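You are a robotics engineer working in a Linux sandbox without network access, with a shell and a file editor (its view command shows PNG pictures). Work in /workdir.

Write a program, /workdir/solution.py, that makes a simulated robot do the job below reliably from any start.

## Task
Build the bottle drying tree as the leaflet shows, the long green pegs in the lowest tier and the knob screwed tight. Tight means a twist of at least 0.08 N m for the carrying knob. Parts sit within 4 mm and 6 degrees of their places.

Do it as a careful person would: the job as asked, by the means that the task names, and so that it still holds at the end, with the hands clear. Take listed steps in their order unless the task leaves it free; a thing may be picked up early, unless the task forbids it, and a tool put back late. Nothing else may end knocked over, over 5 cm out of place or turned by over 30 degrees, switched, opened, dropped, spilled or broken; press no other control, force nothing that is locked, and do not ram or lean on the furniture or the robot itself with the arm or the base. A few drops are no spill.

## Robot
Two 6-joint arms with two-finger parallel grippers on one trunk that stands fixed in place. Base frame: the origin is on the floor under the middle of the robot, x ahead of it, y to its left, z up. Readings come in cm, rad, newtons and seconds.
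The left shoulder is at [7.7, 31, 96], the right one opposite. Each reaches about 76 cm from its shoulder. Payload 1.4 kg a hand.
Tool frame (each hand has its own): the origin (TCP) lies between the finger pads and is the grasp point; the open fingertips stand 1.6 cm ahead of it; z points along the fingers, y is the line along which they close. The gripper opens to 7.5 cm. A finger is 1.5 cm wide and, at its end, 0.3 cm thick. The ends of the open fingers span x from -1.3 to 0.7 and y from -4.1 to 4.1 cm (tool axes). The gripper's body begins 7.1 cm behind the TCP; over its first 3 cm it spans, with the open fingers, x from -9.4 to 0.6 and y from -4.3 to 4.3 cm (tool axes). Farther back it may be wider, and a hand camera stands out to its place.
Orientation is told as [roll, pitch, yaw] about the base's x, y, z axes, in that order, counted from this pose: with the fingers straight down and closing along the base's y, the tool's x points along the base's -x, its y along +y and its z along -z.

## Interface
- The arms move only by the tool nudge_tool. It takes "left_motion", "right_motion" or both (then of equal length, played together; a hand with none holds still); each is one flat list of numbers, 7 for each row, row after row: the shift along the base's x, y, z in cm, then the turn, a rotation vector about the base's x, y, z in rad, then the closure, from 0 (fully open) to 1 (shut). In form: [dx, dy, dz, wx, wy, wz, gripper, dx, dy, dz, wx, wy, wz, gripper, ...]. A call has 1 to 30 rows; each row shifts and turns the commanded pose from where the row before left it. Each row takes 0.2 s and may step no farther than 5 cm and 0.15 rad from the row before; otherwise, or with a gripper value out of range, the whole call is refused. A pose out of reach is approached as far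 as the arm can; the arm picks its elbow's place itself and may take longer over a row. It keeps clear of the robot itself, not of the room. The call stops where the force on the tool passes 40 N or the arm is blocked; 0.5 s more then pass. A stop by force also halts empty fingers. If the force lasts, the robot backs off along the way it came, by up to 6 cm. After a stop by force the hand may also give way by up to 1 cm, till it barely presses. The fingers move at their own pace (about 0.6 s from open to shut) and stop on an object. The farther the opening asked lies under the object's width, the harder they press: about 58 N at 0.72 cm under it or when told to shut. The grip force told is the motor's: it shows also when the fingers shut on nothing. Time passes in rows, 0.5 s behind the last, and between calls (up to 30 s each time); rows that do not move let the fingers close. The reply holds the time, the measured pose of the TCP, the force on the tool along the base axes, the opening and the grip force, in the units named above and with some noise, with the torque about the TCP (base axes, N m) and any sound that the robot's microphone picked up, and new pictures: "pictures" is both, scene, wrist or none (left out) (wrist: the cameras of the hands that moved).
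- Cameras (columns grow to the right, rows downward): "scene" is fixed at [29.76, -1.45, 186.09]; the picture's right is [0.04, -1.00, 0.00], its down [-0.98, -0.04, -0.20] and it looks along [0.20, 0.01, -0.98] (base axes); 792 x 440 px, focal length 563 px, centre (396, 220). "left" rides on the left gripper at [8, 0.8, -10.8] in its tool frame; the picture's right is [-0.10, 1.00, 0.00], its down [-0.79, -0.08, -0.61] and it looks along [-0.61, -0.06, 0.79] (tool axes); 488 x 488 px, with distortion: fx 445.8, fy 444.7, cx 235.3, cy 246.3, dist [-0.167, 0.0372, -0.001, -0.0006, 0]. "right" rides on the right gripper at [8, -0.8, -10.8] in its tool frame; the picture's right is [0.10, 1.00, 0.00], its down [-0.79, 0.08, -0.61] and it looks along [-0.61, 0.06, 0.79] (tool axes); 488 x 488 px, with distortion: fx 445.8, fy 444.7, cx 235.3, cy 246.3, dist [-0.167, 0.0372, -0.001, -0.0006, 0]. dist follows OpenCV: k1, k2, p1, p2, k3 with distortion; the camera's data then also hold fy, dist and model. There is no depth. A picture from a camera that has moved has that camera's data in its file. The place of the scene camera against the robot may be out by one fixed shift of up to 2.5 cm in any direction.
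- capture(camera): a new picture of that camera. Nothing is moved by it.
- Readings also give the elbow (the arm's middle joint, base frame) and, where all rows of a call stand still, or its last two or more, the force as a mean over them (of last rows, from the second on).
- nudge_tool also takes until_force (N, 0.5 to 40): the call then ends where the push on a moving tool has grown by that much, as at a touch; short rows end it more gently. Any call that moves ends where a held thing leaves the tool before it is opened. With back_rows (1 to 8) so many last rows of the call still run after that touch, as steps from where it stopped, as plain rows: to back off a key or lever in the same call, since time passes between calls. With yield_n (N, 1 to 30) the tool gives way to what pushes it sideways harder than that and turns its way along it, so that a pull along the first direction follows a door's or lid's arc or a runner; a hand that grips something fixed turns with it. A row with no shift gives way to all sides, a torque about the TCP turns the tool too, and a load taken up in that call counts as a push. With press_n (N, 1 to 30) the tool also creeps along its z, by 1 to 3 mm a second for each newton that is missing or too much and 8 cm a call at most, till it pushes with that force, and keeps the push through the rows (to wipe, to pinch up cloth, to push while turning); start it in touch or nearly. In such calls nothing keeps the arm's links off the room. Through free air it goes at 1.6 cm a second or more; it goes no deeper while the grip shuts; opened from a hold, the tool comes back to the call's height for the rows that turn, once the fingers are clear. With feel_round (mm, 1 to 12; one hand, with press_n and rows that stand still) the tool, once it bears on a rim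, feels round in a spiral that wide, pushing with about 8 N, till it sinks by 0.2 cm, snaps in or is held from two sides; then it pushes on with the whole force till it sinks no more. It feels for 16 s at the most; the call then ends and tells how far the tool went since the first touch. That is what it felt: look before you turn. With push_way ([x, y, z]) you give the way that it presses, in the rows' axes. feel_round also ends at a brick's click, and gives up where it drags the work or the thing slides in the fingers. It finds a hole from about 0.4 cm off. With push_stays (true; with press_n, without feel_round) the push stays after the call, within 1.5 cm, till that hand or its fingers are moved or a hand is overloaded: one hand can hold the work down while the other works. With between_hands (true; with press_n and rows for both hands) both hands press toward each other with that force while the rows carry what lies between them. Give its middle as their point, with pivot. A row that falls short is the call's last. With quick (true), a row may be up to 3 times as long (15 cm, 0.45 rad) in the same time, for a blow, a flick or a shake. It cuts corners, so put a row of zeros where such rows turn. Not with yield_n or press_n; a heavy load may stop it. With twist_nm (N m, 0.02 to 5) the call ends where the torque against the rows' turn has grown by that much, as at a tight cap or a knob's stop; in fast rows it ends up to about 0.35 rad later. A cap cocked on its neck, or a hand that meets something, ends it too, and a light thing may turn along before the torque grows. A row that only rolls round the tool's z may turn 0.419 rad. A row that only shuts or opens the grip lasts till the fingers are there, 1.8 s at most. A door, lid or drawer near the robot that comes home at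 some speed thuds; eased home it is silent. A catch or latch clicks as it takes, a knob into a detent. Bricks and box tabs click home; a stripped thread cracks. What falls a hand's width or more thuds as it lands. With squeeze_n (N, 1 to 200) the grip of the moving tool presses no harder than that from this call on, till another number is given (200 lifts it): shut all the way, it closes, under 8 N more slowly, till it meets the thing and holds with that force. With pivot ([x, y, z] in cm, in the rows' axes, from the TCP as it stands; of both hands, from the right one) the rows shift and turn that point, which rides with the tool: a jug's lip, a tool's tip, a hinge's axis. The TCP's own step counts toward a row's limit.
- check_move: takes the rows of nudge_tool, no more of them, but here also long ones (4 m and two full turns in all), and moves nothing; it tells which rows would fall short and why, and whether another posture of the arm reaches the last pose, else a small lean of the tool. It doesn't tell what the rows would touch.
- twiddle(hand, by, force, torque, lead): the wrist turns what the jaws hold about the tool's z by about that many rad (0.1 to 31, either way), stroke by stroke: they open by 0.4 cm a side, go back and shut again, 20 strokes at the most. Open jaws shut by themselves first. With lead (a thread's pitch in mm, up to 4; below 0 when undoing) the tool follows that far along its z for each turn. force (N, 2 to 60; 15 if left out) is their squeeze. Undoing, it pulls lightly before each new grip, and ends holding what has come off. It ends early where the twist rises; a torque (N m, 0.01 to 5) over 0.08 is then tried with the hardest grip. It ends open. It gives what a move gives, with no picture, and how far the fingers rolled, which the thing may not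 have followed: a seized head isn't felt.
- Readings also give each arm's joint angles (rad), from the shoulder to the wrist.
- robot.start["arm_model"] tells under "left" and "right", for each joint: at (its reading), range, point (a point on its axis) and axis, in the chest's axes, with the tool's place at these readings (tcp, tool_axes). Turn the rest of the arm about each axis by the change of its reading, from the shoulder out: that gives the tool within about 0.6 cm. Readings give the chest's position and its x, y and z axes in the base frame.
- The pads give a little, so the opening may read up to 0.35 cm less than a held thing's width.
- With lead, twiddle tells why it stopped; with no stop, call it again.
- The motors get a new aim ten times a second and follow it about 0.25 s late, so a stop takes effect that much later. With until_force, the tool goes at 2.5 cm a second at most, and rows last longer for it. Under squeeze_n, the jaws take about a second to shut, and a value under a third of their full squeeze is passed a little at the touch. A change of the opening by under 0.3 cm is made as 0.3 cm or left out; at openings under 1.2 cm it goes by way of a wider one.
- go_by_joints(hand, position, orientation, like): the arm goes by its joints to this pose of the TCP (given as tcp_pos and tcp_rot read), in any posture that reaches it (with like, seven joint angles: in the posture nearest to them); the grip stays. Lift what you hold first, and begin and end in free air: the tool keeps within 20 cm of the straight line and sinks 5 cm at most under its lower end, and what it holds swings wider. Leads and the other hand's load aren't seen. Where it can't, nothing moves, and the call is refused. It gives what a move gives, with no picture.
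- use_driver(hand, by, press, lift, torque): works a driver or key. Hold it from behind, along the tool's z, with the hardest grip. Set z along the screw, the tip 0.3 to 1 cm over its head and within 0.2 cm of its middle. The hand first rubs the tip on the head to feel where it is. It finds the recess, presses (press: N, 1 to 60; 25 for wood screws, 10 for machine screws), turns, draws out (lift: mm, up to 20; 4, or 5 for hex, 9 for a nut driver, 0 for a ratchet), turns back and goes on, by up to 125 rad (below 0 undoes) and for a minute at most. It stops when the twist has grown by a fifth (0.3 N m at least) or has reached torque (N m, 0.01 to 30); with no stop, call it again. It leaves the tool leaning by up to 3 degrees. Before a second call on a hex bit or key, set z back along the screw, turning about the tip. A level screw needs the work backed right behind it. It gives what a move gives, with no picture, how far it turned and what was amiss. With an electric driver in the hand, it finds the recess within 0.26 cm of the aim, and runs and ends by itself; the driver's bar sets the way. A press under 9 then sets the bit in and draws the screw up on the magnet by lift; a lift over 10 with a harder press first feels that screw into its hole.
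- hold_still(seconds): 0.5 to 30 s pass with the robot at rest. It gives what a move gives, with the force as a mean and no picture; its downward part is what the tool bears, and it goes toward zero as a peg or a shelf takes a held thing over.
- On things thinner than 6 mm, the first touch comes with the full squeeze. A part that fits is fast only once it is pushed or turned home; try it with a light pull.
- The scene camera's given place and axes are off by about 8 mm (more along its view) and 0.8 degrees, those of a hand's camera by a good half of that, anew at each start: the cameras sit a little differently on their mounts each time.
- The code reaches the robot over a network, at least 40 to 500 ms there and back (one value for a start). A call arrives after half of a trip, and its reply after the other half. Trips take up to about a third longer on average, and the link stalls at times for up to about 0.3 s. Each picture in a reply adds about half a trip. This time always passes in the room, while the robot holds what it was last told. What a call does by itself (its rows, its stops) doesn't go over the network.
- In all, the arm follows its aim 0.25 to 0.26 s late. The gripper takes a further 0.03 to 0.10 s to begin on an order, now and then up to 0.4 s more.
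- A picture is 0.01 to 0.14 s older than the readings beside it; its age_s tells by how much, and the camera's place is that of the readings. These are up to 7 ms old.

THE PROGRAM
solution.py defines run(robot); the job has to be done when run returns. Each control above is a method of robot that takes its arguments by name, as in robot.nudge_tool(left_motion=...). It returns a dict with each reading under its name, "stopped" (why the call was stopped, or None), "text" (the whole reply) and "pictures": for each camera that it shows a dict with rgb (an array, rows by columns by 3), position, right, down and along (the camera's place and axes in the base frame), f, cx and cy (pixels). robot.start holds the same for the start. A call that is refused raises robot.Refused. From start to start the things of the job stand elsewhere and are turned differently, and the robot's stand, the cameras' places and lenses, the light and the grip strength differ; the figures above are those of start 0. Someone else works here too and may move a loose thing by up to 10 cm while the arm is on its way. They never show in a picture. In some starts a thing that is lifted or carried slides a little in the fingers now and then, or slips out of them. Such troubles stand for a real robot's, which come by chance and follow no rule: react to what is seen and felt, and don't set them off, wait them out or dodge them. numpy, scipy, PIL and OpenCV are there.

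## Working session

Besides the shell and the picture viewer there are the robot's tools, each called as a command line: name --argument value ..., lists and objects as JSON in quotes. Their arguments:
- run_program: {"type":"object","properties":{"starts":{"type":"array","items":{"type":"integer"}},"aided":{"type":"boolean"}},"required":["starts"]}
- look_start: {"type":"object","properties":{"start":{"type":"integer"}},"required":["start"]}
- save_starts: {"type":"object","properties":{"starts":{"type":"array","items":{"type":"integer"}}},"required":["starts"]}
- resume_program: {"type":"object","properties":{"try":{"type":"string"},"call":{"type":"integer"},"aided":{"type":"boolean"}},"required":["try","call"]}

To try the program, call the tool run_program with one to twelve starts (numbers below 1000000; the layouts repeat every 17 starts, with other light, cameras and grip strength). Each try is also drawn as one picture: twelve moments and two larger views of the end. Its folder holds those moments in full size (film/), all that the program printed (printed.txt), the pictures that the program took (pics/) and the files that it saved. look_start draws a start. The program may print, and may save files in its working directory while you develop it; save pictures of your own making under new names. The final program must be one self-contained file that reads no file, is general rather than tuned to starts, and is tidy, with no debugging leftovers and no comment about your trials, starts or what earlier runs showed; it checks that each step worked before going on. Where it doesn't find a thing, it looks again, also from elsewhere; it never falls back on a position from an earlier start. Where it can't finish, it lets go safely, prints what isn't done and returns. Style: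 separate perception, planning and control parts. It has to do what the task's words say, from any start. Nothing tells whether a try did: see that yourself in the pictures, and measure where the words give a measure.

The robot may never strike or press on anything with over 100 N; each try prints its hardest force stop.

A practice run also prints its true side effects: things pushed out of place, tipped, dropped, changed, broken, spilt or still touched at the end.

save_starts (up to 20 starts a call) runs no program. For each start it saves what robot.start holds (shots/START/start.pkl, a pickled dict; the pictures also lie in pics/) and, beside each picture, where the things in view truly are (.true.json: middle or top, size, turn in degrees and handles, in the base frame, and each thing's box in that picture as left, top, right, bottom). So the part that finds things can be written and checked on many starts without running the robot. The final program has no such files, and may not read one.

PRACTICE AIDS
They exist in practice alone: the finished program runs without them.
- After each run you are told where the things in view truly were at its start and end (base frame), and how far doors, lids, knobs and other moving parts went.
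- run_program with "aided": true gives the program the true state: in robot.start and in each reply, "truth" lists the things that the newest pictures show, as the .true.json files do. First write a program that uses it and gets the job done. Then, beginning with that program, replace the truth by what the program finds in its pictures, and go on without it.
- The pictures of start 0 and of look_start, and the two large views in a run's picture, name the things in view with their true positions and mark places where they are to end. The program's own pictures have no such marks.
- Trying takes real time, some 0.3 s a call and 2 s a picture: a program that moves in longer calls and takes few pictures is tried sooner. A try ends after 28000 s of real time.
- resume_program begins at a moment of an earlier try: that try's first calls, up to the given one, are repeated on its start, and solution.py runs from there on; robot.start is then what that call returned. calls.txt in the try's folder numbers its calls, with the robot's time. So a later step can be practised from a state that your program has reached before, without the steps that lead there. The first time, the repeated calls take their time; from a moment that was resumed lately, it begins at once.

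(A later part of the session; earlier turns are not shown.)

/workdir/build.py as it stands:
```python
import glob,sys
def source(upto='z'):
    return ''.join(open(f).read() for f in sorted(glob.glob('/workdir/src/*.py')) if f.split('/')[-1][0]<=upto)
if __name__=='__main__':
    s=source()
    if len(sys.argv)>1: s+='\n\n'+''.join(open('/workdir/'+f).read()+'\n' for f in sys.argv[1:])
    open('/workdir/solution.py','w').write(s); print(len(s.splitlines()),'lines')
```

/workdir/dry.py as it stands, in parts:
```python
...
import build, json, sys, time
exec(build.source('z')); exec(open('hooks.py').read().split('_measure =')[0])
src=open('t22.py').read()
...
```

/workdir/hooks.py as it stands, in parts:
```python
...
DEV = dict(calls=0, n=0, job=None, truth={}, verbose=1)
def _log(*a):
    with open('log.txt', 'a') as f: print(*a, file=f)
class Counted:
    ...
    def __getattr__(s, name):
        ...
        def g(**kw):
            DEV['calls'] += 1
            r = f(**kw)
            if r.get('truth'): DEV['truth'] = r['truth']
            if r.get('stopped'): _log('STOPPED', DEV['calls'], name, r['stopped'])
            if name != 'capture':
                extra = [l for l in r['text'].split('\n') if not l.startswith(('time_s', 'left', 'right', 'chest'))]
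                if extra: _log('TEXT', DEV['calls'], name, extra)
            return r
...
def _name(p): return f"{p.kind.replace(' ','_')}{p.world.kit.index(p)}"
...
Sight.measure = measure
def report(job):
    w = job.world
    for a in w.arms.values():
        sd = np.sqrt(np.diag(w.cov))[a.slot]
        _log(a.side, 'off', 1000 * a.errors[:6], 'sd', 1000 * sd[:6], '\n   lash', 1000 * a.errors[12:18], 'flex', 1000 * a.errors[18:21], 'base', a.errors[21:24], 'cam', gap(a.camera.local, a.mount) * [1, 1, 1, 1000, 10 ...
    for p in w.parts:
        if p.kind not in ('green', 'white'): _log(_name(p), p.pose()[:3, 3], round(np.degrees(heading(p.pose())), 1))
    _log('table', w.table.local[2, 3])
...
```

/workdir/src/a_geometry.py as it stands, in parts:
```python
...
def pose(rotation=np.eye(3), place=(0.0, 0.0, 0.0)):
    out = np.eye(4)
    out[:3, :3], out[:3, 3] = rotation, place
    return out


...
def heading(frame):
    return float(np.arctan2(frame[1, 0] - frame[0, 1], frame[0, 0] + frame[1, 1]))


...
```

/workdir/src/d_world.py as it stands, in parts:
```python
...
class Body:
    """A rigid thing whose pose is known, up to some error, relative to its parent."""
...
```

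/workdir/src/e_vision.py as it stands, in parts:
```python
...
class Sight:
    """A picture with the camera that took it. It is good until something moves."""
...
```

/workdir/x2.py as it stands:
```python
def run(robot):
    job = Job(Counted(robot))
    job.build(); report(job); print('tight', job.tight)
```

```bash
cd /workdir && python3 - <<'E'
s=open('hooks.py').read()
s=s.replace("            if r.get('truth'): DEV['truth'] = r['truth']\n","""            if r.get('truth'):
                DEV['truth'] = r['truth']
                if kw.get('camera') == 'scene':
                    with open('truth.txt', 'a') as f_: print(DEV['calls'], json.dumps(r['truth']), file=f_)
""")
s=s.replace("def report(job):","""_lose = Body.lose
def lose(self):
    _log('LOSE', DEV['calls'], _name(self), self.pose()[:3, 3]); _lose(self)
Body.lose = lose
_adopt = Sight.adopt
def adopt(self, part, frame, turning):
    _log('ADOPT', DEV['calls'], _name(part), frame[:3, 3], round(np.degrees(heading(frame)))); _adopt(self, part, frame, turning)
Sight.adopt = adopt
def report(job):""")
open('hooks.py','w').write(s)
E
python3 build.py hooks.py x2.py; free -m | head -2
```

```text
2140 lines
               total        used        free      shared  buff/cache   available
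Mem:            3984         336        3555          13         312        3648
```

run_program --starts '[17,27,21,23]' --aided true

```text
start 17: the program ran to its end; ended at 1372 s after 491 calls; force stops 0; side effects: none; picture: runs/015_start17/film.png
truly, at the start (base frame, cm): drip dish middle [56.1, -7.5, 76.7], turned 72.0 degrees; tree tier middle [69.5, 17.6, 78.7], turned -54.0 degrees; long bottle peg middle [53.5, -36.5, 81.3], turned -75.0 degrees; long bottle peg middle [52.4, -32.1, 81.3], turned -75.0 degrees; long bottle peg middle [51.6, 22.1, 81.3], turned -84.0 degrees; long bottle peg middle [52.1, 17.5, 81.3], turned -84.0 degrees; tree tier middle [56.8, 36.3, 78.7], turned 174.0 degrees; short bottle peg middle [48.9, -37.7, 79.5], turned -75.0 degrees; short bottle peg middle [47.7, -33.3, 79.5], turned -75.0 degrees; short bottle peg middle [46.6, -28.8, 79.5], turned -75.0 degrees; short bottle peg middle [51.2, -27.6, 79.5], turned -75.0 degrees; top tier middle [80.9, -36.1, 78.4], turned 134.0 degrees; short bottle peg middle [47.8, 12.4, 79.5], turned -84.0 degrees; short bottle peg middle [47.3, 17.0, 79.5], turned -84.0 degrees; short bottle peg middle [46.8, 21.5, 79.5], turned -84.0 degrees; short bottle peg middle [52.6, 12.9, 79.5], turned -84.0 degrees
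truly, at the end (base frame, cm): drip dish middle [52.0, -4.3, 76.7], turned -27.0 degrees; tree tier middle [52.0, -4.3, 89.7], turned -74.0 degrees; long bottle peg middle [45.8, -1.0, 84.1], turned -132.0 degrees; long bottle peg middle [48.6, -10.5, 84.1], turned -108.0 degrees; long bottle peg middle [58.1, -7.8, 84.1], turned 174.0 degrees; long bottle peg middle [55.3, 1.8, 84.1], turned 176.0 degrees; tree tier middle [52.0, -4.3, 82.2], turned 61.0 degrees; short bottle peg middle [53.6, -9.9, 90.3], turned -19.0 degrees; short bottle peg middle [47.6, -33.2, 79.5], turned -76.0 degrees; short bottle peg middle [46.5, -28.7, 79.5], turned -76.0 degrees; short bottle peg middle [46.4, -5.9, 90.3], turned -115.0 degrees; top tier middle [72.6, -11.9, 77.0], turned 116.0 degrees; short bottle peg middle [47.7, 12.5, 79.5], turned -84.0 degrees; short bottle peg middle [47.2, 17.0, 79.5], turned -84.0 degrees; short bottle peg middle [57.6, -2.7, 90.3], turned -140.0 degrees; short bottle peg middle [50.4, 1.3, 90.3], turned -151.0 degrees
Setback: the right arm was stopped: stopped in row 5 (right hand): the held thing left the tool; the commanded pose is now the measured one
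Setback: not found: top tier
Setback: not found: top tier
Setback: not found: top tier
Setback: not found: top tier
Setback: not found: top tier
Setback: not found: top tier
tight False

start 27: the program ran to its end; ended at 1614 s after 715 calls; force stops 0; side effects: bt tier2 is still touched; picture: runs/015_start27/film.png
truly, at the start (base frame, cm): drip dish middle [51.8, -8.6, 76.7], turned -90.0 degrees; tree tier middle [70.5, 11.9, 78.7], turned -5.0 degrees; long bottle peg middle [47.2, -37.7, 81.3], turned -128.0 degrees; long bottle peg middle [50.0, -34.1, 81.3], turned -128.0 degrees; long bottle peg middle [53.8, 26.5, 81.3], turned -65.0 degrees; long bottle peg middle [55.7, 22.3, 81.3], turned -65.0 degrees; tree tier middle [73.3, 29.5, 78.7], turned -104.0 degrees; short bottle peg middle [43.4, -34.7, 79.5], turned -128.0 degrees; short bottle peg middle [46.3, -31.1, 79.5], turned -128.0 degrees; short bottle peg middle [49.1, -27.5, 79.5], turned -128.0 degrees; short bottle peg middle [52.9, -30.4, 79.5], turned -128.0 degrees; top tier middle [68.2, -31.6, 78.4], turned 160.0 degrees; short bottle peg middle [53.2, 16.1, 79.5], turned -65.0 degrees; short bottle peg middle [51.3, 20.3, 79.5], turned -65.0 degrees; short bottle peg middle [49.4, 24.5, 79.5], turned -65.0 degrees; short bottle peg middle [57.6, 18.1, 79.5], turned -65.0 degrees
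truly, at the end (base frame, cm): drip dish middle [51.7, -1.8, 76.7], turned 76.0 degrees; tree tier middle [51.2, -1.2, 89.9], turned 120.0 degrees; long bottle peg middle [53.2, 5.2, 83.9], turned 38.0 degrees; long bottle peg middle [58.3, -3.2, 84.5], turned 83.0 degrees; long bottle peg middle [44.7, 0.2, 83.8], turned 37.0 degrees; long bottle peg middle [49.8, -8.4, 84.4], turned 142.0 degrees; tree tier middle [51.6, -1.7, 82.4], turned -14.0 degrees; short bottle peg middle [56.3, -2.3, 98.3], turned -64.0 degrees; short bottle peg middle [49.0, -6.3, 98.1], turned -58.0 degrees; short bottle peg middle [56.2, 1.8, 90.5], turned -53.0 degrees; short bottle peg middle [54.1, -6.2, 90.9], turned 5.0 degrees; top tier middle [50.8, -0.8, 97.0], turned -106.0 degrees; short bottle peg middle [48.3, 3.8, 89.9], turned 24.0 degrees; short bottle peg middle [45.1, 0.9, 97.4], turned -2.0 degrees; short bottle peg middle [52.4, 4.9, 97.6], turned -63.0 degrees; short bottle peg middle [46.1, -4.2, 90.3], turned -16.0 degrees
Setback: the knob is not seen on the tree
Setback: the knob is not seen on the tree
Setback: the knob is not seen where it was
Setback: the knob is not seen where it was
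Setback: the knob is not seen where it was
Setback: the knob is not seen where it was
Setback: the knob is not seen where it was
tight False

start 21: the program ran to its end; ended at 1724 s after 706 calls; force stops 0; side effects: bt peg22 is still touched; bt knob is still touched; picture: runs/015_start21/film.png
truly, at the start (base frame, cm): drip dish middle [44.1, 0.5, 76.7], turned -174.0 degrees; tree tier middle [56.7, 24.9, 78.7], turned 0.0 degrees; long bottle peg middle [46.2, -27.8, 81.3], turned -89.0 degrees; long bottle peg middle [46.1, -23.2, 81.3], turned -89.0 degrees; long bottle peg middle [43.3, 31.6, 81.3], turned -73.0 degrees; long bottle peg middle [44.6, 27.3, 81.3], turned -73.0 degrees; tree tier middle [61.4, 47.1, 78.7], turned 108.0 degrees; short bottle peg middle [41.4, -27.9, 79.5], turned -89.0 degrees; short bottle peg middle [41.3, -23.3, 79.5], turned -89.0 degrees; short bottle peg middle [41.2, -18.7, 79.5], turned -89.0 degrees; short bottle peg middle [46.0, -18.6, 79.5], turned -89.0 degrees; top tier middle [59.9, -31.9, 78.4], turned -172.0 degrees; short bottle peg middle [41.4, 21.4, 79.5], turned -73.0 degrees; short bottle peg middle [40.0, 25.8, 79.5], turned -73.0 degrees; short bottle peg middle [38.7, 30.2, 79.5], turned -73.0 degrees; short bottle peg middle [46.0, 22.9, 79.5], turned -73.0 degrees
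truly, at the end (base frame, cm): drip dish middle [50.1, 0.6, 76.7], turned 107.0 degrees; tree tier middle [50.2, -0.9, 90.0], turned -28.0 degrees; long bottle peg middle [52.1, -6.7, 83.6], turned -114.0 degrees; long bottle peg middle [43.3, -1.9, 84.0], turned 119.0 degrees; long bottle peg middle [48.1, 6.7, 84.8], turned 95.0 degrees; tree tier middle [50.1, 0.2, 82.4], turned 17.0 degrees; short bottle peg middle [52.0, -8.1, 96.5], turned -115.0 degrees; short bottle peg middle [44.8, -4.3, 97.7], turned 131.0 degrees; short bottle peg middle [48.7, 2.7, 99.3], turned 140.0 degrees; short bottle peg middle [47.4, -6.0, 89.6], turned -133.0 degrees; top tier middle [50.4, -2.5, 97.1], turned 107.0 degrees; short bottle peg middle [53.0, 4.1, 91.4], turned -54.0 degrees; short bottle peg middle [55.3, -3.7, 89.8], turned -137.0 degrees; short bottle peg middle [56.0, -1.0, 98.1], turned 162.0 degrees; short bottle peg middle [45.0, 1.7, 91.2], turned -149.0 degrees; carrying knob middle [50.6, -3.7, 101.9], turned -108.0 degrees
Setback: the fingers shut to 3.8 cm on the knob
Setback: the left arm has no free way
Setback: the left arm has no free way
Setback: the left arm has no free way
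Setback: the left arm has no free way
Setback: the left arm has no free way
Setback: the left arm has no free way
tight False

start 23: the program ran to its end; ended at 542 s after 194 calls; force stops 0; side effects: bt peg03 on the floor; picture: runs/015_start23/film.png
truly, at the start (base frame, cm): drip dish middle [52.1, -2.1, 76.7], turned 176.0 degrees; tree tier middle [74.7, 5.2, 78.7], turned -108.0 degrees; long bottle peg middle [51.4, -30.8, 81.3], turned -72.0 degrees; long bottle peg middle [50.0, -26.4, 81.3], turned -72.0 degrees; long bottle peg middle [48.3, 31.5, 81.3], turned -59.0 degrees; long bottle peg middle [50.7, 27.6, 81.3], turned -59.0 degrees; tree tier middle [72.6, 34.5, 78.7], turned 60.0 degrees; short bottle peg middle [46.8, -32.3, 79.5], turned -72.0 degrees; short bottle peg middle [45.4, -27.9, 79.5], turned -72.0 degrees; short bottle peg middle [44.0, -23.5, 79.5], turned -72.0 degrees; short bottle peg middle [48.6, -22.1, 79.5], turned -72.0 degrees; top tier middle [72.9, -27.6, 78.4], turned -104.0 degrees; short bottle peg middle [49.0, 21.1, 79.5], turned -59.0 degrees; short bottle peg middle [46.6, 25.1, 79.5], turned -59.0 degrees; short bottle peg middle [44.2, 29.0, 79.5], turned -59.0 degrees; short bottle peg middle [53.1, 23.6, 79.5], turned -59.0 degrees
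truly, at the end (base frame, cm): drip dish middle [52.5, -2.3, 76.7], turned 177.0 degrees; tree tier middle [74.7, 5.2, 78.7], turned -108.0 degrees; long bottle peg middle [51.4, -30.8, 81.3], turned -72.0 degrees; long bottle peg middle [50.0, -26.4, 81.3], turned -72.0 degrees; long bottle peg middle [48.3, 31.5, 81.3], turned -59.0 degrees; tree tier middle [52.4, -2.3, 82.2], turned -3.0 degrees; short bottle peg middle [46.8, -32.3, 79.5], turned -72.0 degrees; short bottle peg middle [45.4, -27.9, 79.5], turned -72.0 degrees; short bottle peg middle [44.0, -23.5, 79.5], turned -72.0 degrees; short bottle peg middle [48.6, -22.1, 79.5], turned -72.0 degrees; top tier middle [72.9, -27.6, 78.4], turned -104.0 degrees; short bottle peg middle [48.9, 21.1, 79.5], turned -59.0 degrees; short bottle peg middle [46.5, 25.1, 79.5], turned -59.0 degrees; short bottle peg middle [44.2, 29.0, 79.5], turned -59.0 degrees; short bottle peg middle [53.0, 23.6, 79.5], turned -59.0 degrees; carrying knob middle [67.2, -43.1, 75.7], turned -92.0 degrees
Setback: the green has missed its seat
Setback: the left arm was stopped: stopped in row 6 (left hand): the held thing left the tool; the commanded pose is now the measured one
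Setback: not found: green
Setback: not found: green
Setback: not found: green
Setback: not found: green
Setback: not found: green
tight False
```

```bash
cd /workdir && for s in 27 21; do echo "#### $s"; grep -n 'STROKE\|SCREW\|TROUBLE\|LOSE\|ADOPT\|TEXT\|STOPPED\|knob18 [0T]' runs/015_start$s/log.txt | cut -c1-150 | tail -n +8 | head -48; done
```

```text
#### 27
640:ENTER knob18 0 [ 1.52 -0.14 -2.35]
650:SEATED knob18 True [ 0.1  -0.06 11.22  0.27  0.24  0.  ]
655:STROKE left 95.0 59.99999999999999
666:SCREW 10.49 twist -0.02 followed 5.1 0
674:SCREW 10.1 twist 0.02 followed 1.0 0
682:SCREW 9.42 twist 0.05 followed 0.2 0
690:SCREW 9.17 twist 0.03 followed -0.3 0
698:SCREW 8.55 twist -0.08 followed 0.4 0
706:SCREW 8.2 twist -0.01 followed 0.2 0
714:SCREW 7.68 twist 0.06 followed 0.0 0
722:SCREW 7.29 twist -0.01 followed -0.2 0
730:SCREW 6.65 twist -0.03 followed -0.1 0
738:SCREW 6.17 twist -0.04 followed 0.0 0
746:SCREW 5.69 twist 0.01 followed 0.1 0
754:SCREW 5.19 twist 0.02 followed -0.1 0
762:SCREW 4.48 twist -0.0 followed -0.3 0
770:SCREW 4.38 twist -0.03 followed -0.3 0
778:SCREW 3.86 twist 0.05 followed 0.2 0
786:SCREW 3.36 twist 0.01 followed -0.1 0
794:SCREW 3.16 twist 0.03 followed -0.2 0
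802:SCREW 2.51 twist 0.0 followed -0.2 0
810:SCREW 2.19 twist 0.01 followed 0.1 0
818:SCREW 1.33 twist 0.02 followed -0.1 0
826:TROUBLE 665 the knob is not seen on the tree
831:STROKE right 90.0 50.0
840:TROUBLE 681 the knob is not seen on the tree
845:STROKE right 95.0 54.99999999999999
848:TROUBLE 690 the knob is not seen where it was
853:STROKE right 95.0 59.99999999999999
856:TROUBLE 696 the knob is not seen where it was
861:STROKE right 100.0 59.99999999999999
865:TROUBLE 702 the knob is not seen where it was
870:STROKE right 100.0 54.99999999999999
874:TROUBLE 708 the knob is not seen where it was
879:STROKE right 100.0 59.99999999999999
882:TROUBLE 715 the knob is not seen where it was
#### 21
651:ENTER knob18 0 [ 0.57 -0.73 -2.54]
661:SEATED knob18 True [ 0.09  0.03 11.05 -0.06  0.01  0.  ]
666:STROKE left 100.0 59.99999999999999
674:SCREW 10.22 twist -0.02 followed -2.0 0
679:SCREW 9.96 twist 0.01 followed 1.4 0
684:SCREW 9.71 twist -0.02 followed -0.8 0
689:SCREW 9.26 twist 0.05 followed -1.2 0
694:SCREW 8.89 twist 0.04 followed -0.8 0
699:SCREW 8.46 twist 0.05 followed -2.8 0
704:SCREW 7.7 twist -0.02 followed 0.3 0
709:SCREW 7.19 twist 0.05 followed -1.1 0
714:SCREW 6.85 twist -0.03 followed 0.8 0
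719:SCREW 6.42 twist 0.02 followed -0.3 0
724:SCREW 6.05 twist 0.05 followed -7.8 0
729:SCREW 5.57 twist -0.03 followed 9.0 0
734:SCREW 5.04 twist 0.0 followed 0.7 0
739:SCREW 4.5 twist 0.0 followed 0.0 0
744:SCREW 4.09 twist 0.0 followed -0.3 0
749:SCREW 3.69 twist 0.02 followed 1.0 0
754:SCREW 3.29 twist 0.02 followed 2.2 0
759:SCREW 2.88 twist 0.0 followed 0.2 0
764:SCREW 3.87 twist -0.03 followed 0.1 0
769:SCREW 4.16 twist 0.0 followed -0.7 0
774:SCREW 4.22 twist -0.08 followed -1.0 0
779:SCREW 4.06 twist -0.02 followed -0.3 0
780:TROUBLE 699 the fingers shut to 3.8 cm on the knob
785:STROKE left 100.0 70.0
786:TROUBLE 706 the left arm has no free way
788:TROUBLE 706 the left arm has no free way
790:TROUBLE 706 the left arm has no free way
792:TROUBLE 706 the left arm has no free way
794:TROUBLE 706 the left arm has no free way
796:TROUBLE 706 the left arm has no free way
```

```bash
cd /workdir && grep -v ' ok  sh\|BAD sh0.[01]' runs/015_start23/log.txt | cut -c1-170 | sed -n 8,60p
```

```text
ADOPT 38 rack8 [ 46.8 -26.8   0. ] -72
BRING tier (np.float64(0.53), 'tier16', 'left', 55)
REACH tier16 [3.45 0.16 0.76]
seen [-6.59  5.05 22.19]
rehearsed [ 0.   -0.26  0.61]
rehearsed [-0.08  0.58 -0.3 ]
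ENTER tier16 0 [ 0.52  0.67 -5.73]
BOTTOM [ 1.32  1.42 -0.07]
SEATED tier16 True [ 0.24  0.15  0.21  0.08 -0.17 -0.02]
== CHECKPOINT 69 step t=200.5 cpu=17
BRING green (np.float64(0.28), 'green5', 'left', 20)
REACH green5 [-1.1  -0.9  -0.78]
seen [ 1.11 -0.3  29.25]
rehearsed [-1.36  1.26  0.1 ]
rehearsed [-1.92 -3.24 -0.34]
ENTER green5 0 [ 1.14 -0.39 -3.08]
BOTTOM [-4.33 -0.79  3.3 ]
TROUBLE 89 the green has missed its seat
== CHECKPOINT 89 trouble t=246.8 cpu=20
STOPPED 96 nudge_tool stopped in row 6 (left hand): the held thing left the tool; the commanded pose is now the measured one
TEXT 96 nudge_tool ['heard: thud', 'stopped in row 6 (left hand): the held thing left the tool; the commanded pose is now the measured one']
TROUBLE 96 the left arm was stopped: stopped in row 6 (left hand): the held thing left the tool; the commanded pose is now the measured one
== CHECKPOINT 96 trouble t=272.1 cpu=20
TEXT 97 nudge_tool ['heard: thud, thud, thud']
LOSE 97 green5 [47.27  1.15 84.49]
TROUBLE 118 not found: green
== CHECKPOINT 118 trouble t=333.3 cpu=23
TROUBLE 137 not found: green
== CHECKPOINT 137 trouble t=385.1 cpu=26
TROUBLE 156 not found: green
== CHECKPOINT 156 trouble t=437.5 cpu=29
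TROUBLE 175 not found: green
== CHECKPOINT 175 trouble t=489.6 cpu=32
TROUBLE 194 not found: green
== CHECKPOINT 194 trouble t=541.6 cpu=35
left off [  3.32  -1.41  -3.16 -20.65  14.13 -18.66] sd [7.54 4.53 8.25 4.68 2.22 7.  ] 
   lash [-2.34 -0.48 -0.15  0.21 -1.26 -0.57] flex [0.64 1.05 3.48] base [-1.   -0.02 -0.17] cam [ 0.22 -0.2   0.13  1.28  6.3   1.8 ]
right off [ 2.55 -2.46  0.24 63.5  12.33 51.16] sd [7.57 4.42 9.42 6.73 2.16 7.79] 
   lash [-2.31 -0.27  0.34 -0.34 -0.96 -0.57] flex [0.91 1.21 3.46] base [ 0.91  0.13 -0.28] cam [-0.33 -0.04 -0.15 -6.27 -1.73  2.43]
dish0 [51.84 -2.14 73.87] -3.9
rack1 [48.   26.49 73.88] -58.9
rack8 [ 47.05 -27.06  73.88] -72.7
top_tier15 [ 72.37 -27.6   73.86] 75.7
tier16 [51.85 -2.12 77.39] -3.9
tier17 [74.13  5.28 73.86] 72.2
knob18 [ 66.57 -43.11  73.86] -0.0
table 73.88061371053156
```

```bash
cd /workdir && ls && wc -l src/*.py && cat src/i_job.py
```

```text
__pycache__
build.py
cal.pkl
dev.py
dry
dry.py
handviews.pkl
hooks.py
kin.py
layouts.pkl
mont.py
old
ov.py
pics
runs
shots
solution.py
src
start0
t0.py
t1.py
t10.py
t11.py
t12.py
t13.py
t14.py
t15.py
t16.py
t17.py
t2.py
t20.py
t21.py
t22.py
t3.py
t4.py
t5.py
t6.py
t7.py
t8.py
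t9.py
v
vis.py
x1.py
x2.py
x3.py
   128 src/a_geometry.py
   225 src/b_parts.py
   109 src/c_arm.py
   246 src/d_world.py
   336 src/e_vision.py
    78 src/f_stock.py
   142 src/g_planning.py
   219 src/g_planning2.py
   157 src/h_control.py
   424 src/i_job.py
  2064 total


# =============================================================================
# Control 2: looking, taking, seating and screwing
# =============================================================================

TIGHT_TWIST, THREAD_PITCH, KNOB_SQUEEZE = 0.08, 0.175, 20


class Skills:
    def __init__(self, robot):
        self.world = World(robot.start)
        self.rig, self.stock, self.plan = Rig(robot, self.world), Stock(self.world), Planner(self.world)
        self.hands = list(self.rig.hands.values())

    # ----- moving and looking -----

    def hand_of(self, arm):
        return self.rig.hands[arm.side]

    def other(self, hand):
        return next(each for each in self.hands if each is not hand)

    def nearest_hand(self, place):
        return min(self.hands, key=lambda hand: np.linalg.norm(place - hand.arm.chain.root))

    def go(self, hand, posture):
        route = Room(self.world, hand.arm, hand.arm.opening).route(posture)
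        if route is None:
            raise Trouble(f"the {hand.side} arm has no free way")
        hand.travel(route)

    def park(self, *hands):
        for hand in hands:
            if np.abs(hand.arm.posture() - PARKED).max() > 0.15:
                self.go(hand, PARKED)

    def look(self, camera, parts=None):
        """Takes a picture and measures the given parts in it, or else all but the pegs; the big ones first."""
        sight = self.rig.sight(camera)
        if parts is None:
            parts = sorted((part for part in self.world.parts if part.shape.girth > 2), key=lambda part: -part.shape.girth)
        for part in parts:
            sight.measure(part)
        return sight

    def tour(self, hand, target, count, distances, elevations, visited):
        """Pictures of a place from postures that are easy, yet unlike those visited."""
        for _ in range(count):
            postures, costs, _ = viewpoints(self.world, hand.arm, target, distances, elevations)
            if not len(postures):
                return
            if visited:
                costs = costs - 1.5 * np.linalg.norm(postures[:, None] - visited, axis=2).min(1)
            visited.append(postures[costs.argmin()])
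            self.go(hand, visited[-1])
            yield self.look(hand.side)

    def post(self, helper, hand, frame):
        """Sets the helping hand's camera to watch the other hand's work along the frame's z."""
        marks = carry(frame, np.arange(5)[:, None] * EZ)
        posture = watching_post(self.world, helper.arm, marks.mean(0), marks, hand.arm.camera.pose()[:3, 3])
        if posture is not None:
            self.go(helper, posture)

    def watch(self, hands, part, base):
        """Measures a part and what it goes on. Tells whether each of the two was seen by one of the cameras."""
        sights = [self.look(hand.side, self.world.under(base) + [base, part]) for hand in hands]
        return [any(sight.fits[each].sound for sight in sights) for each in (part, base)]

    def jolt(self, part, across, yaw):
        """Allows for an unseen move of the thing on the table that a part belongs to."""
        (self.world.under(part) + [part])[0].loosen(spread_of(across, 0.0, 0.0, yaw))

    # ----- taking a part and putting it down -----

    def reach_for(self, grasp):
        """Brings the open fingers round a part, after a look from close by."""
        hand, arm, part = self.hand_of(grasp.arm), grasp.arm, grasp.part
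        hand.open_to(grasp.grips.opening)
        self.go(hand, arm.solve(part.pose() @ grasp.tool @ shift(-EZ * STAND_OFF)))
        if not self.look(hand.side, self.world.under(part) + [part]).fits[part].sound:
            raise Trouble(f"the {part.kind} is not seen where it was")
        goal, hand.grips = part.pose() @ grasp.tool, grasp.grips
        hand.glide(goal @ shift(-EZ * 2.5), 1.5)
        hand.glide(goal, 0.7)
        _log("REACH", _name(part), (inv(goal) @ arm.pose())[:3, 3] * 10)
        return hand

    def shut(self, hand, part, squeeze=FULL_SQUEEZE):
        width = hand.open_to(0.0, squeeze)
        if not -0.5 < width - hand.grips.width < 0.3:
            raise Trouble(f"the fingers shut to {width:.1f} cm on the {part.kind}")

    def withdraw(self, hand):
        """Opens the fingers and draws them back from what they were round."""
        hand.open_to(hand.grips.opening)
        hand.glide(hand.arm.pose() @ shift(-EZ * STAND_OFF), 1.5)
        hand.grips = None

    def pick(self, grasp):
        hand, arm, part, handle = self.reach_for(grasp), grasp.arm, grasp.part, grasp.grips.handle
        self.shut(hand, part)
        self.jolt(part, 0.15, 0.02)
        grip = inv(arm.pose()) @ part.pose() @ handle
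        grip[1, 3] = 0.0
        grip[:3, :3] = aligning(grip[:3, 2], unit(grip[:3, 2] * [1, 0, 1])) @ grip[:3, :3]
        part.attach(arm, grip @ inv(handle), 0.0)
        self.loosen_grip(hand, part)
        hand.glide(shift(EZ * LIFT) @ arm.pose(), 0.8, free=False)
        return hand

    def loosen_grip(self, hand, part, scale=1.0):
        """Allows for a slide of the held part between the pads."""
        spread, axis = np.diag(np.square([0.25, 0.08, 0.25, 0.015, 0.05, 0.015])), (part.local @ hand.grips.handle)[:3, 2]
        if FITTINGS[part.kind].symmetry == 4:
            spread[3:, 3:] += 0.04 ** 2 * np.outer(axis, axis)
        part.loosen(spread * scale ** 2, hand.grips.handle[:3, 3])

    def see_held(self, hand, part, base, watchers):
        """Measures how the part lies in the fingers, searching ever more widely, and where its base stands."""
        for scale in (1.0, 3.0, 6.0):
            self.loosen_grip(hand, part, scale)
            part_seen, base_seen = self.watch(watchers, part, base)
            if part_seen:
                return base_seen
        raise Trouble(f"the {part.kind} is not seen in the hand")

    def set_down(self, hand, part):
        """Stands the held part on a free and handy place of the table."""
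        world, arm = self.world, hand.arm
        spot = self.plan.spot(arm, part, part.local, hand.grips)
        if spot is None:
            raise Trouble(f"there is no place to put the {part.kind} down")
        place = inv(world.table.pose()) @ spot[1]
        self.go(hand, arm.solve(shift(EZ * HOVER) @ spot[1] @ inv(part.local)))
        self.loosen_grip(hand, part, 2.0)
        self.look(hand.side, [part])
        hand.glide(shift(-EZ * 0.3) @ spot[1] @ inv(part.local), 0.5, free=False)
        hand.open_to(hand.grips.opening)
        part.attach(world.table, place, spread_of(0.4, 0.01, 0.002, 0.1))
        self.withdraw(hand)
        if not self.look(hand.side, [part]).fits[part].sound:
            raise Trouble(f"the {part.kind} is not seen where it was put down")

    # ----- putting a part into its seat -----

    def enter(self, hand, part, base, seat):
        """Carries the held part over its seat and starts it in."""
        arm, helper, fitting = hand.arm, self.other(hand), FITTINGS[part.kind]
        mouth, trim = seat @ shift(EZ * fitting.depth), np.zeros(3)

        def tool_at(height):
            return base.pose() @ mouth @ shift(trim + EZ * height) @ inv(part.local)

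        def offset():
            return (inv(base.pose() @ mouth) @ part.pose())[:3, 3]

        self.go(hand, arm.solve(tool_at(HOVER)))
        self.post(helper, hand, base.pose() @ mouth)
        for attempt in range(5):
            if not self.see_held(hand, part, base, [helper, hand]):
                raise Trouble(f"the {base.kind} is not seen where it was")
            if Room(self.world, arm, arm.opening).slack(arm.solve(np.array([tool_at(1.8), tool_at(-fitting.depth)]))).min() < -0.03:
                raise Trouble(f"the {part.kind} has slid in the fingers")
            _log("seen", offset() * 10)
            hand.glide(tool_at(1.8), 0.7)
            for gain in (0.9, 0.5):
                hand.run_up(tool_at(1.8), tool_at(0.5))
                miss = offset() - EZ * 0.5
                trim -= gain * miss * [1, 1, 0.5]
                _log("rehearsed", miss * 10)
                if gain > 0.8:
                    self.watch([helper], part, base)
            hand.run_up(tool_at(1.4), tool_at(-0.6))
            _log("ENTER", _name(part), attempt, offset() * 10)
            if offset()[2] < -fitting.started:
                return
            hand.glide(tool_at(1.8), 0.7, free=False)
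            self.jolt(base, 0.2, 0.015)
        raise Trouble(f"the {part.kind} doesn't go in")

    def insert(self, hand, part, base, seat):
        """Puts the held part into its seat; the knob is only started on its thread."""
        arm, helper, fitting = hand.arm, self.other(hand), FITTINGS[part.kind]
        self.enter(hand, part, base, seat)
        if part.kind == "knob":
            pivot = part.pose()[:3, 3]
            angle = self.plan.free_turn(arm, pivot, arm.pose(), [part])
            hand.glide(arc(pivot, arm.pose(), -angle, [1.0], -0.2 * EZ)[0, 0], 1.2, free=False)
        else:
            hand.glide(base.pose() @ seat @ shift(-EZ * 0.1) @ inv(part.local), 0.4, free=False)
        self.jolt(base, 0.3, 0.02)
        self.see_held(hand, part, base, [helper, hand] if part.kind == "knob" else [helper])
        place = (inv(base.pose() @ seat) @ part.pose())[:3, 3]
        _log("BOTTOM", place * 10)
        if np.hypot(*place[:2]) > 0.35 or place[2] > fitting.depth - fitting.started:
            hand.glide(shift((base.pose() @ seat)[:3, 2] * (fitting.depth + 2.0)) @ arm.pose(), 0.7, free=False)
            raise Trouble(f"the {part.kind} has missed its seat")
        hand.open_to(hand.grips.opening)
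        axes = both(seat[:3, :3])
        part.attach(base, seat @ shift(EZ * place[2] * (part.kind == "knob")),
                    axes @ spread_of(0.04, 0.4, 0.02, 0.03 if fitting.symmetry == 4 else 0.0) @ axes.T)
        self.withdraw(hand)
        self.jolt(base, 0.15, 0.01)
        seen = self.watch([helper, hand], part, base)[0]
        _log("SEATED", _name(part), seen, gap(inv(seat) @ part.local, np.eye(4)) * [10, 10, 10, 57, 57, 57])
        self.park(helper, hand)

    # ----- moving the tree, and screwing -----

    def move_tree(self, angle, drift):
        """Turns and shifts the tree on the table by its uppermost tier, as far as one easy stroke goes."""
        world, dish = self.world, self.world.dish
        for angle, drift in [(share * np.clip(angle, -QUARTER, QUARTER), share * drift) for share in (1.0, 0.7, 0.5, 0.3)]:
            grasp = self.plan.turning(angle, drift)
            if grasp and grasp.cost < 3 * EASY:
                break
        if grasp is None:
            raise Trouble("the tree can't be moved")
        _log("MOVE", np.degrees(angle), drift, grasp.arm.side, grasp.cost)
        hand, arm, tier = self.reach_for(grasp), grasp.arm, grasp.part
        self.shut(hand, tier)
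        shares = eased(max(abs(angle) / 0.08, np.linalg.norm(drift) / 0.7))
        run = arc(dish.pose()[:3, 3], arm.pose(), angle, shares, drift)[0]
        hand.follow(arm.solve(run), free=False)
        dish.local = shift(drift) @ dish.local @ spin(EZ * angle)
        dish.loosen(spread_of(0.4 + 0.04 * np.linalg.norm(drift), 0.0, 0.0, 0.07))
        tier.loosen(spread_of(0.02, 0.1, 0.005, 0.04))
        self.withdraw(hand)
        self.look(hand.side, world.under(tier) + [tier])
        self.park(hand)

    def screw(self, knob):
        """Turns the knob down stroke by stroke, till it twists far harder than it has to or takes the tree along."""
        tier, stroke = knob.parent, self.plan.stroke(knob)
        if stroke is None:
            raise Trouble("the knob can't be reached for turning")
        grasp, sweep = stroke
        _log("STROKE", grasp.arm.side, np.degrees(sweep), np.degrees(np.arccos(-grasp.tool[2, 2])))
        hand = self.reach_for(grasp)
        helper, idle, signs = self.other(hand), [], 0
        first = pose(knob.pose()[:3, :3]) @ grasp.tool
        self.post(helper, hand, tier.pose() @ shift(EZ * 4.0))

        def tool_at(angle, sink=0.0):
            return shift(knob.pose()[:3, 3] - sink * EZ) @ spin(-EZ * angle) @ first

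        def height():
            return (inv(TIER_SEAT) @ knob.local)[2, 3]

        def tree_turn(angle):
            """Measures how far the tree has followed a turn of the knob."""
            before = heading(tier.pose())
            self.jolt(tier, 0.3, 0.0)
            knob.loosen(spread_of(0.02, 0.05, 0.005, 0.0))
            sight = self.rig.sight(helper.side)
            sight.find_turn(self.world.dish, tier, -np.arange(0.0, angle + 0.05, 0.12))
            for part in self.world.under(knob) + [knob]:
                sight.measure(part)
            if not self.look(hand.side, [tier, knob]).fits[knob].sound and not sight.fits[knob].sound:
                raise Trouble("the knob is not seen on the tree")
            return wrap(before - heading(tier.pose()))

        for _ in range(int(2.0 * STUD_HEIGHT / THREAD_PITCH * 2 * np.pi / sweep)):
            low = height() < 0.16
            angles = np.linspace(0, sweep, int(sweep / 0.45) + 2 if low else 2)[1:]
            self.shut(hand, knob, KNOB_SQUEEZE)
            for angle in angles:
                hand.glide(tool_at(angle, 0.4 if low else 0.2), 1.6, free=False)
                twist = hand.twist() - np.median(idle or [0.05])
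                idle += [] if low else [hand.twist()]
                followed = tree_turn(angles[0] if low or twist > TIGHT_TWIST else 0.0)
                signs = signs + 1 if twist > 2 * TIGHT_TWIST or followed > 0.5 * angles[0] else 0
                _log("SCREW", round(height() * 10, 2), "twist", round(twist, 2), "followed", round(np.degrees(followed), 1), signs)
                if signs == 2:
                    break
            if signs == 2:
                break
            hand.open_to(grasp.grips.opening)
            hand.glide(tool_at(0.0), 2.0)
        self.withdraw(hand)
        self.park(helper, hand)
        if signs < 2 or height() > 0.25:
            raise Trouble("the knob doesn't screw down")


# =============================================================================
# The job
# =============================================================================

MOST_STEPS, MOST_SETBACKS = 90, 6
SEARCH_PLACES = [(x, y, TABLE_HEIGHT) for y in (-15.0, -42.0, 15.0, 42.0) for x in (42.0, 66.0)]


class Job(Skills):
    def __init__(self, robot):
        super().__init__(robot)
        self.calibrated, self.homings, self.tight = False, 0, False

    def take_stock(self):
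        """Makes sure of where everything stands, looking again from elsewhere for what is missing."""
        world, stock = self.world, self.stock
        self.park(*self.hands)
        sight = self.rig.sight("scene")
        stock.check(sight)
        stock.gather(sight)
        if world.dish.placed and not self.calibrated:
            self.calibrate()
        if world.lost():
            self.search()
        for part in stock.unclear():
            hand = self.nearest_hand(part.pose()[:3, 3])
            for sight in self.tour(hand, carry(part.pose(), 4 * EZ), 2, (26.0, 30.0, 36.0), (35, 45, 55), []):
                stock.note(sight)
            self.park(hand)
        for part in stock.unclear():
            part.lose()
        if world.lost():
            raise Trouble("not found: " + ", ".join(part.kind for part in world.lost()))
        stock.conclude()

    def calibrate(self):
        """Learns how the arms and their cameras differ from their readings, in views of the kit from all round."""
        for hand in self.hands:
            visited, middle = [], carry(self.world.dish.pose(), 4 * EZ)
            tours = [(middle, 1, (40.0,), (50, 60)), (middle, 5, (30.0, 38.0, 46.0), (35, 50, 65, 80))]
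            tours += [(carry(part.pose(), 4 * EZ), 1 if part.kind == "knob" else 2, (26.0, 30.0), (35, 45, 55))
                      for part in self.world.of_kind("rack", "bare tier", "knob") if self.nearest_hand(part.pose()[:3, 3]) is hand]
            for tour in tours:
                for sight in self.tour(hand, *tour, visited):
                    self.stock.note(sight)
            self.park(hand)
        self.calibrated = True

    def search(self):
        """Looks over the table with the hands' cameras."""
        for place in np.array(SEARCH_PLACES):
            hand = self.nearest_hand(place)
            self.park(self.other(hand))
            for sight in self.tour(hand, place, 1 if self.world.lost() else 0, (40.0, 48.0), (45, 55, 65), []):
                self.stock.gather(sight)
        self.park(*self.hands)

    def bring(self, kind, base, seats):
        """Takes the next part, or first turns the tree or fetches the part where that makes it easier."""
        plan, is_peg = self.plan, kind in PEG_LENGTHS
        picks = plan.picks(kind)
        transfer = plan.transfer(kind, picks, base, seats)
        _log("BRING", kind, transfer and (round(transfer[0], 2), _name(transfer[1].part), transfer[1].arm.side, round(np.degrees(np.arccos(-transfer[1].tool[2, 2])))))
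        if is_peg and (transfer is None or transfer[0] > EASY):
            angle = plan.turn_for(kind, picks, base, seats, transfer)
            if angle:
                return self.move_tree(angle, np.clip(plan.way_home(), -2.0, 2.0))
        if transfer:
            return self.place(self.pick(transfer[1]), base, seats)
        grasp = None if is_peg else plan.fetching(plan.loose(kind))
        if grasp is None:
            raise Trouble(f"no {kind} can be brought to the tree")
        _log("FETCH", _name(grasp.part), grasp.arm.side, grasp.cost, grasp.grips.width)
        self.set_down(self.pick(grasp), grasp.part)

    def place(self, hand, base, seats):
        """Seats what the hand holds, or puts it by if that can't be done from this grip."""
        part = self.world.held_by(hand.arm)
        seat = self.plan.seating(hand.arm, part, base, seats)
        if seat is not None and hand.grips is FITTINGS[part.kind].grips and self.plan.setbacks % 3 < 2:
            self.insert(hand, part, base, seat)
        else:
            self.put_by(hand, part)

    def put_by(self, hand, part):
        if part.kind not in PEG_LENGTHS:
            return self.set_down(hand, part)
        for rack in sorted(self.world.of_kind("rack"), key=lambda rack: np.linalg.norm(rack.pose()[:3, 3] - hand.arm.chain.root)):
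            seat = self.plan.seating(hand.arm, part, rack, self.plan.free_seats(rack))
            if seat is not None:
                return self.insert(hand, part, rack, seat)
        raise Trouble(f"there is no place to put the {part.kind} peg by")

    def step(self):
        """Does the next thing that the leaflet asks for."""
        self.take_stock()
        wanted, tiers = self.plan.wanted(), self.plan.tiers()
        holder = next((hand for hand in self.hands if self.world.held_by(hand.arm)), None)
        if holder and wanted and self.world.held_by(holder.arm).kind == wanted[0]:
            self.place(holder, *wanted[1:])
        elif holder:
            self.put_by(holder, self.world.held_by(holder.arm))
        elif tiers and self.homings < 3 and np.linalg.norm(self.plan.way_home()) > 3.5:
            self.homings += 1
            self.move_tree(0.0, self.plan.way_home())
        elif wanted:
            self.bring(*wanted)
        else:
            self.screw(self.world.of_kind("knob")[0])
            self.tight = True

    def recover(self):
        """After trouble: notes what has left the fingers, and frees a hand that is round something."""
        for hand in self.hands:
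            part = self.world.held_by(hand.arm)
            if part and hand.open_to(0.0) < 0.5 * hand.grips.width:
                part.lose()
                hand.grips = None
            elif part is None and hand.grips:
                self.withdraw(hand)

    def build(self):
        troubled = False
        for _ in range(MOST_STEPS):
            try:
                if troubled:
                    self.recover()
                self.step()
                troubled, self.plan.setbacks = False, 0
                checkpoint(self, "step")
            except Trouble as trouble:
                print("Setback:", trouble)
                _log("TROUBLE", DEV["calls"], trouble)
                troubled, self.plan.setbacks = True, self.plan.setbacks + 1
                checkpoint(self, "trouble")
            if self.tight or self.plan.setbacks > MOST_SETBACKS:
                break
```

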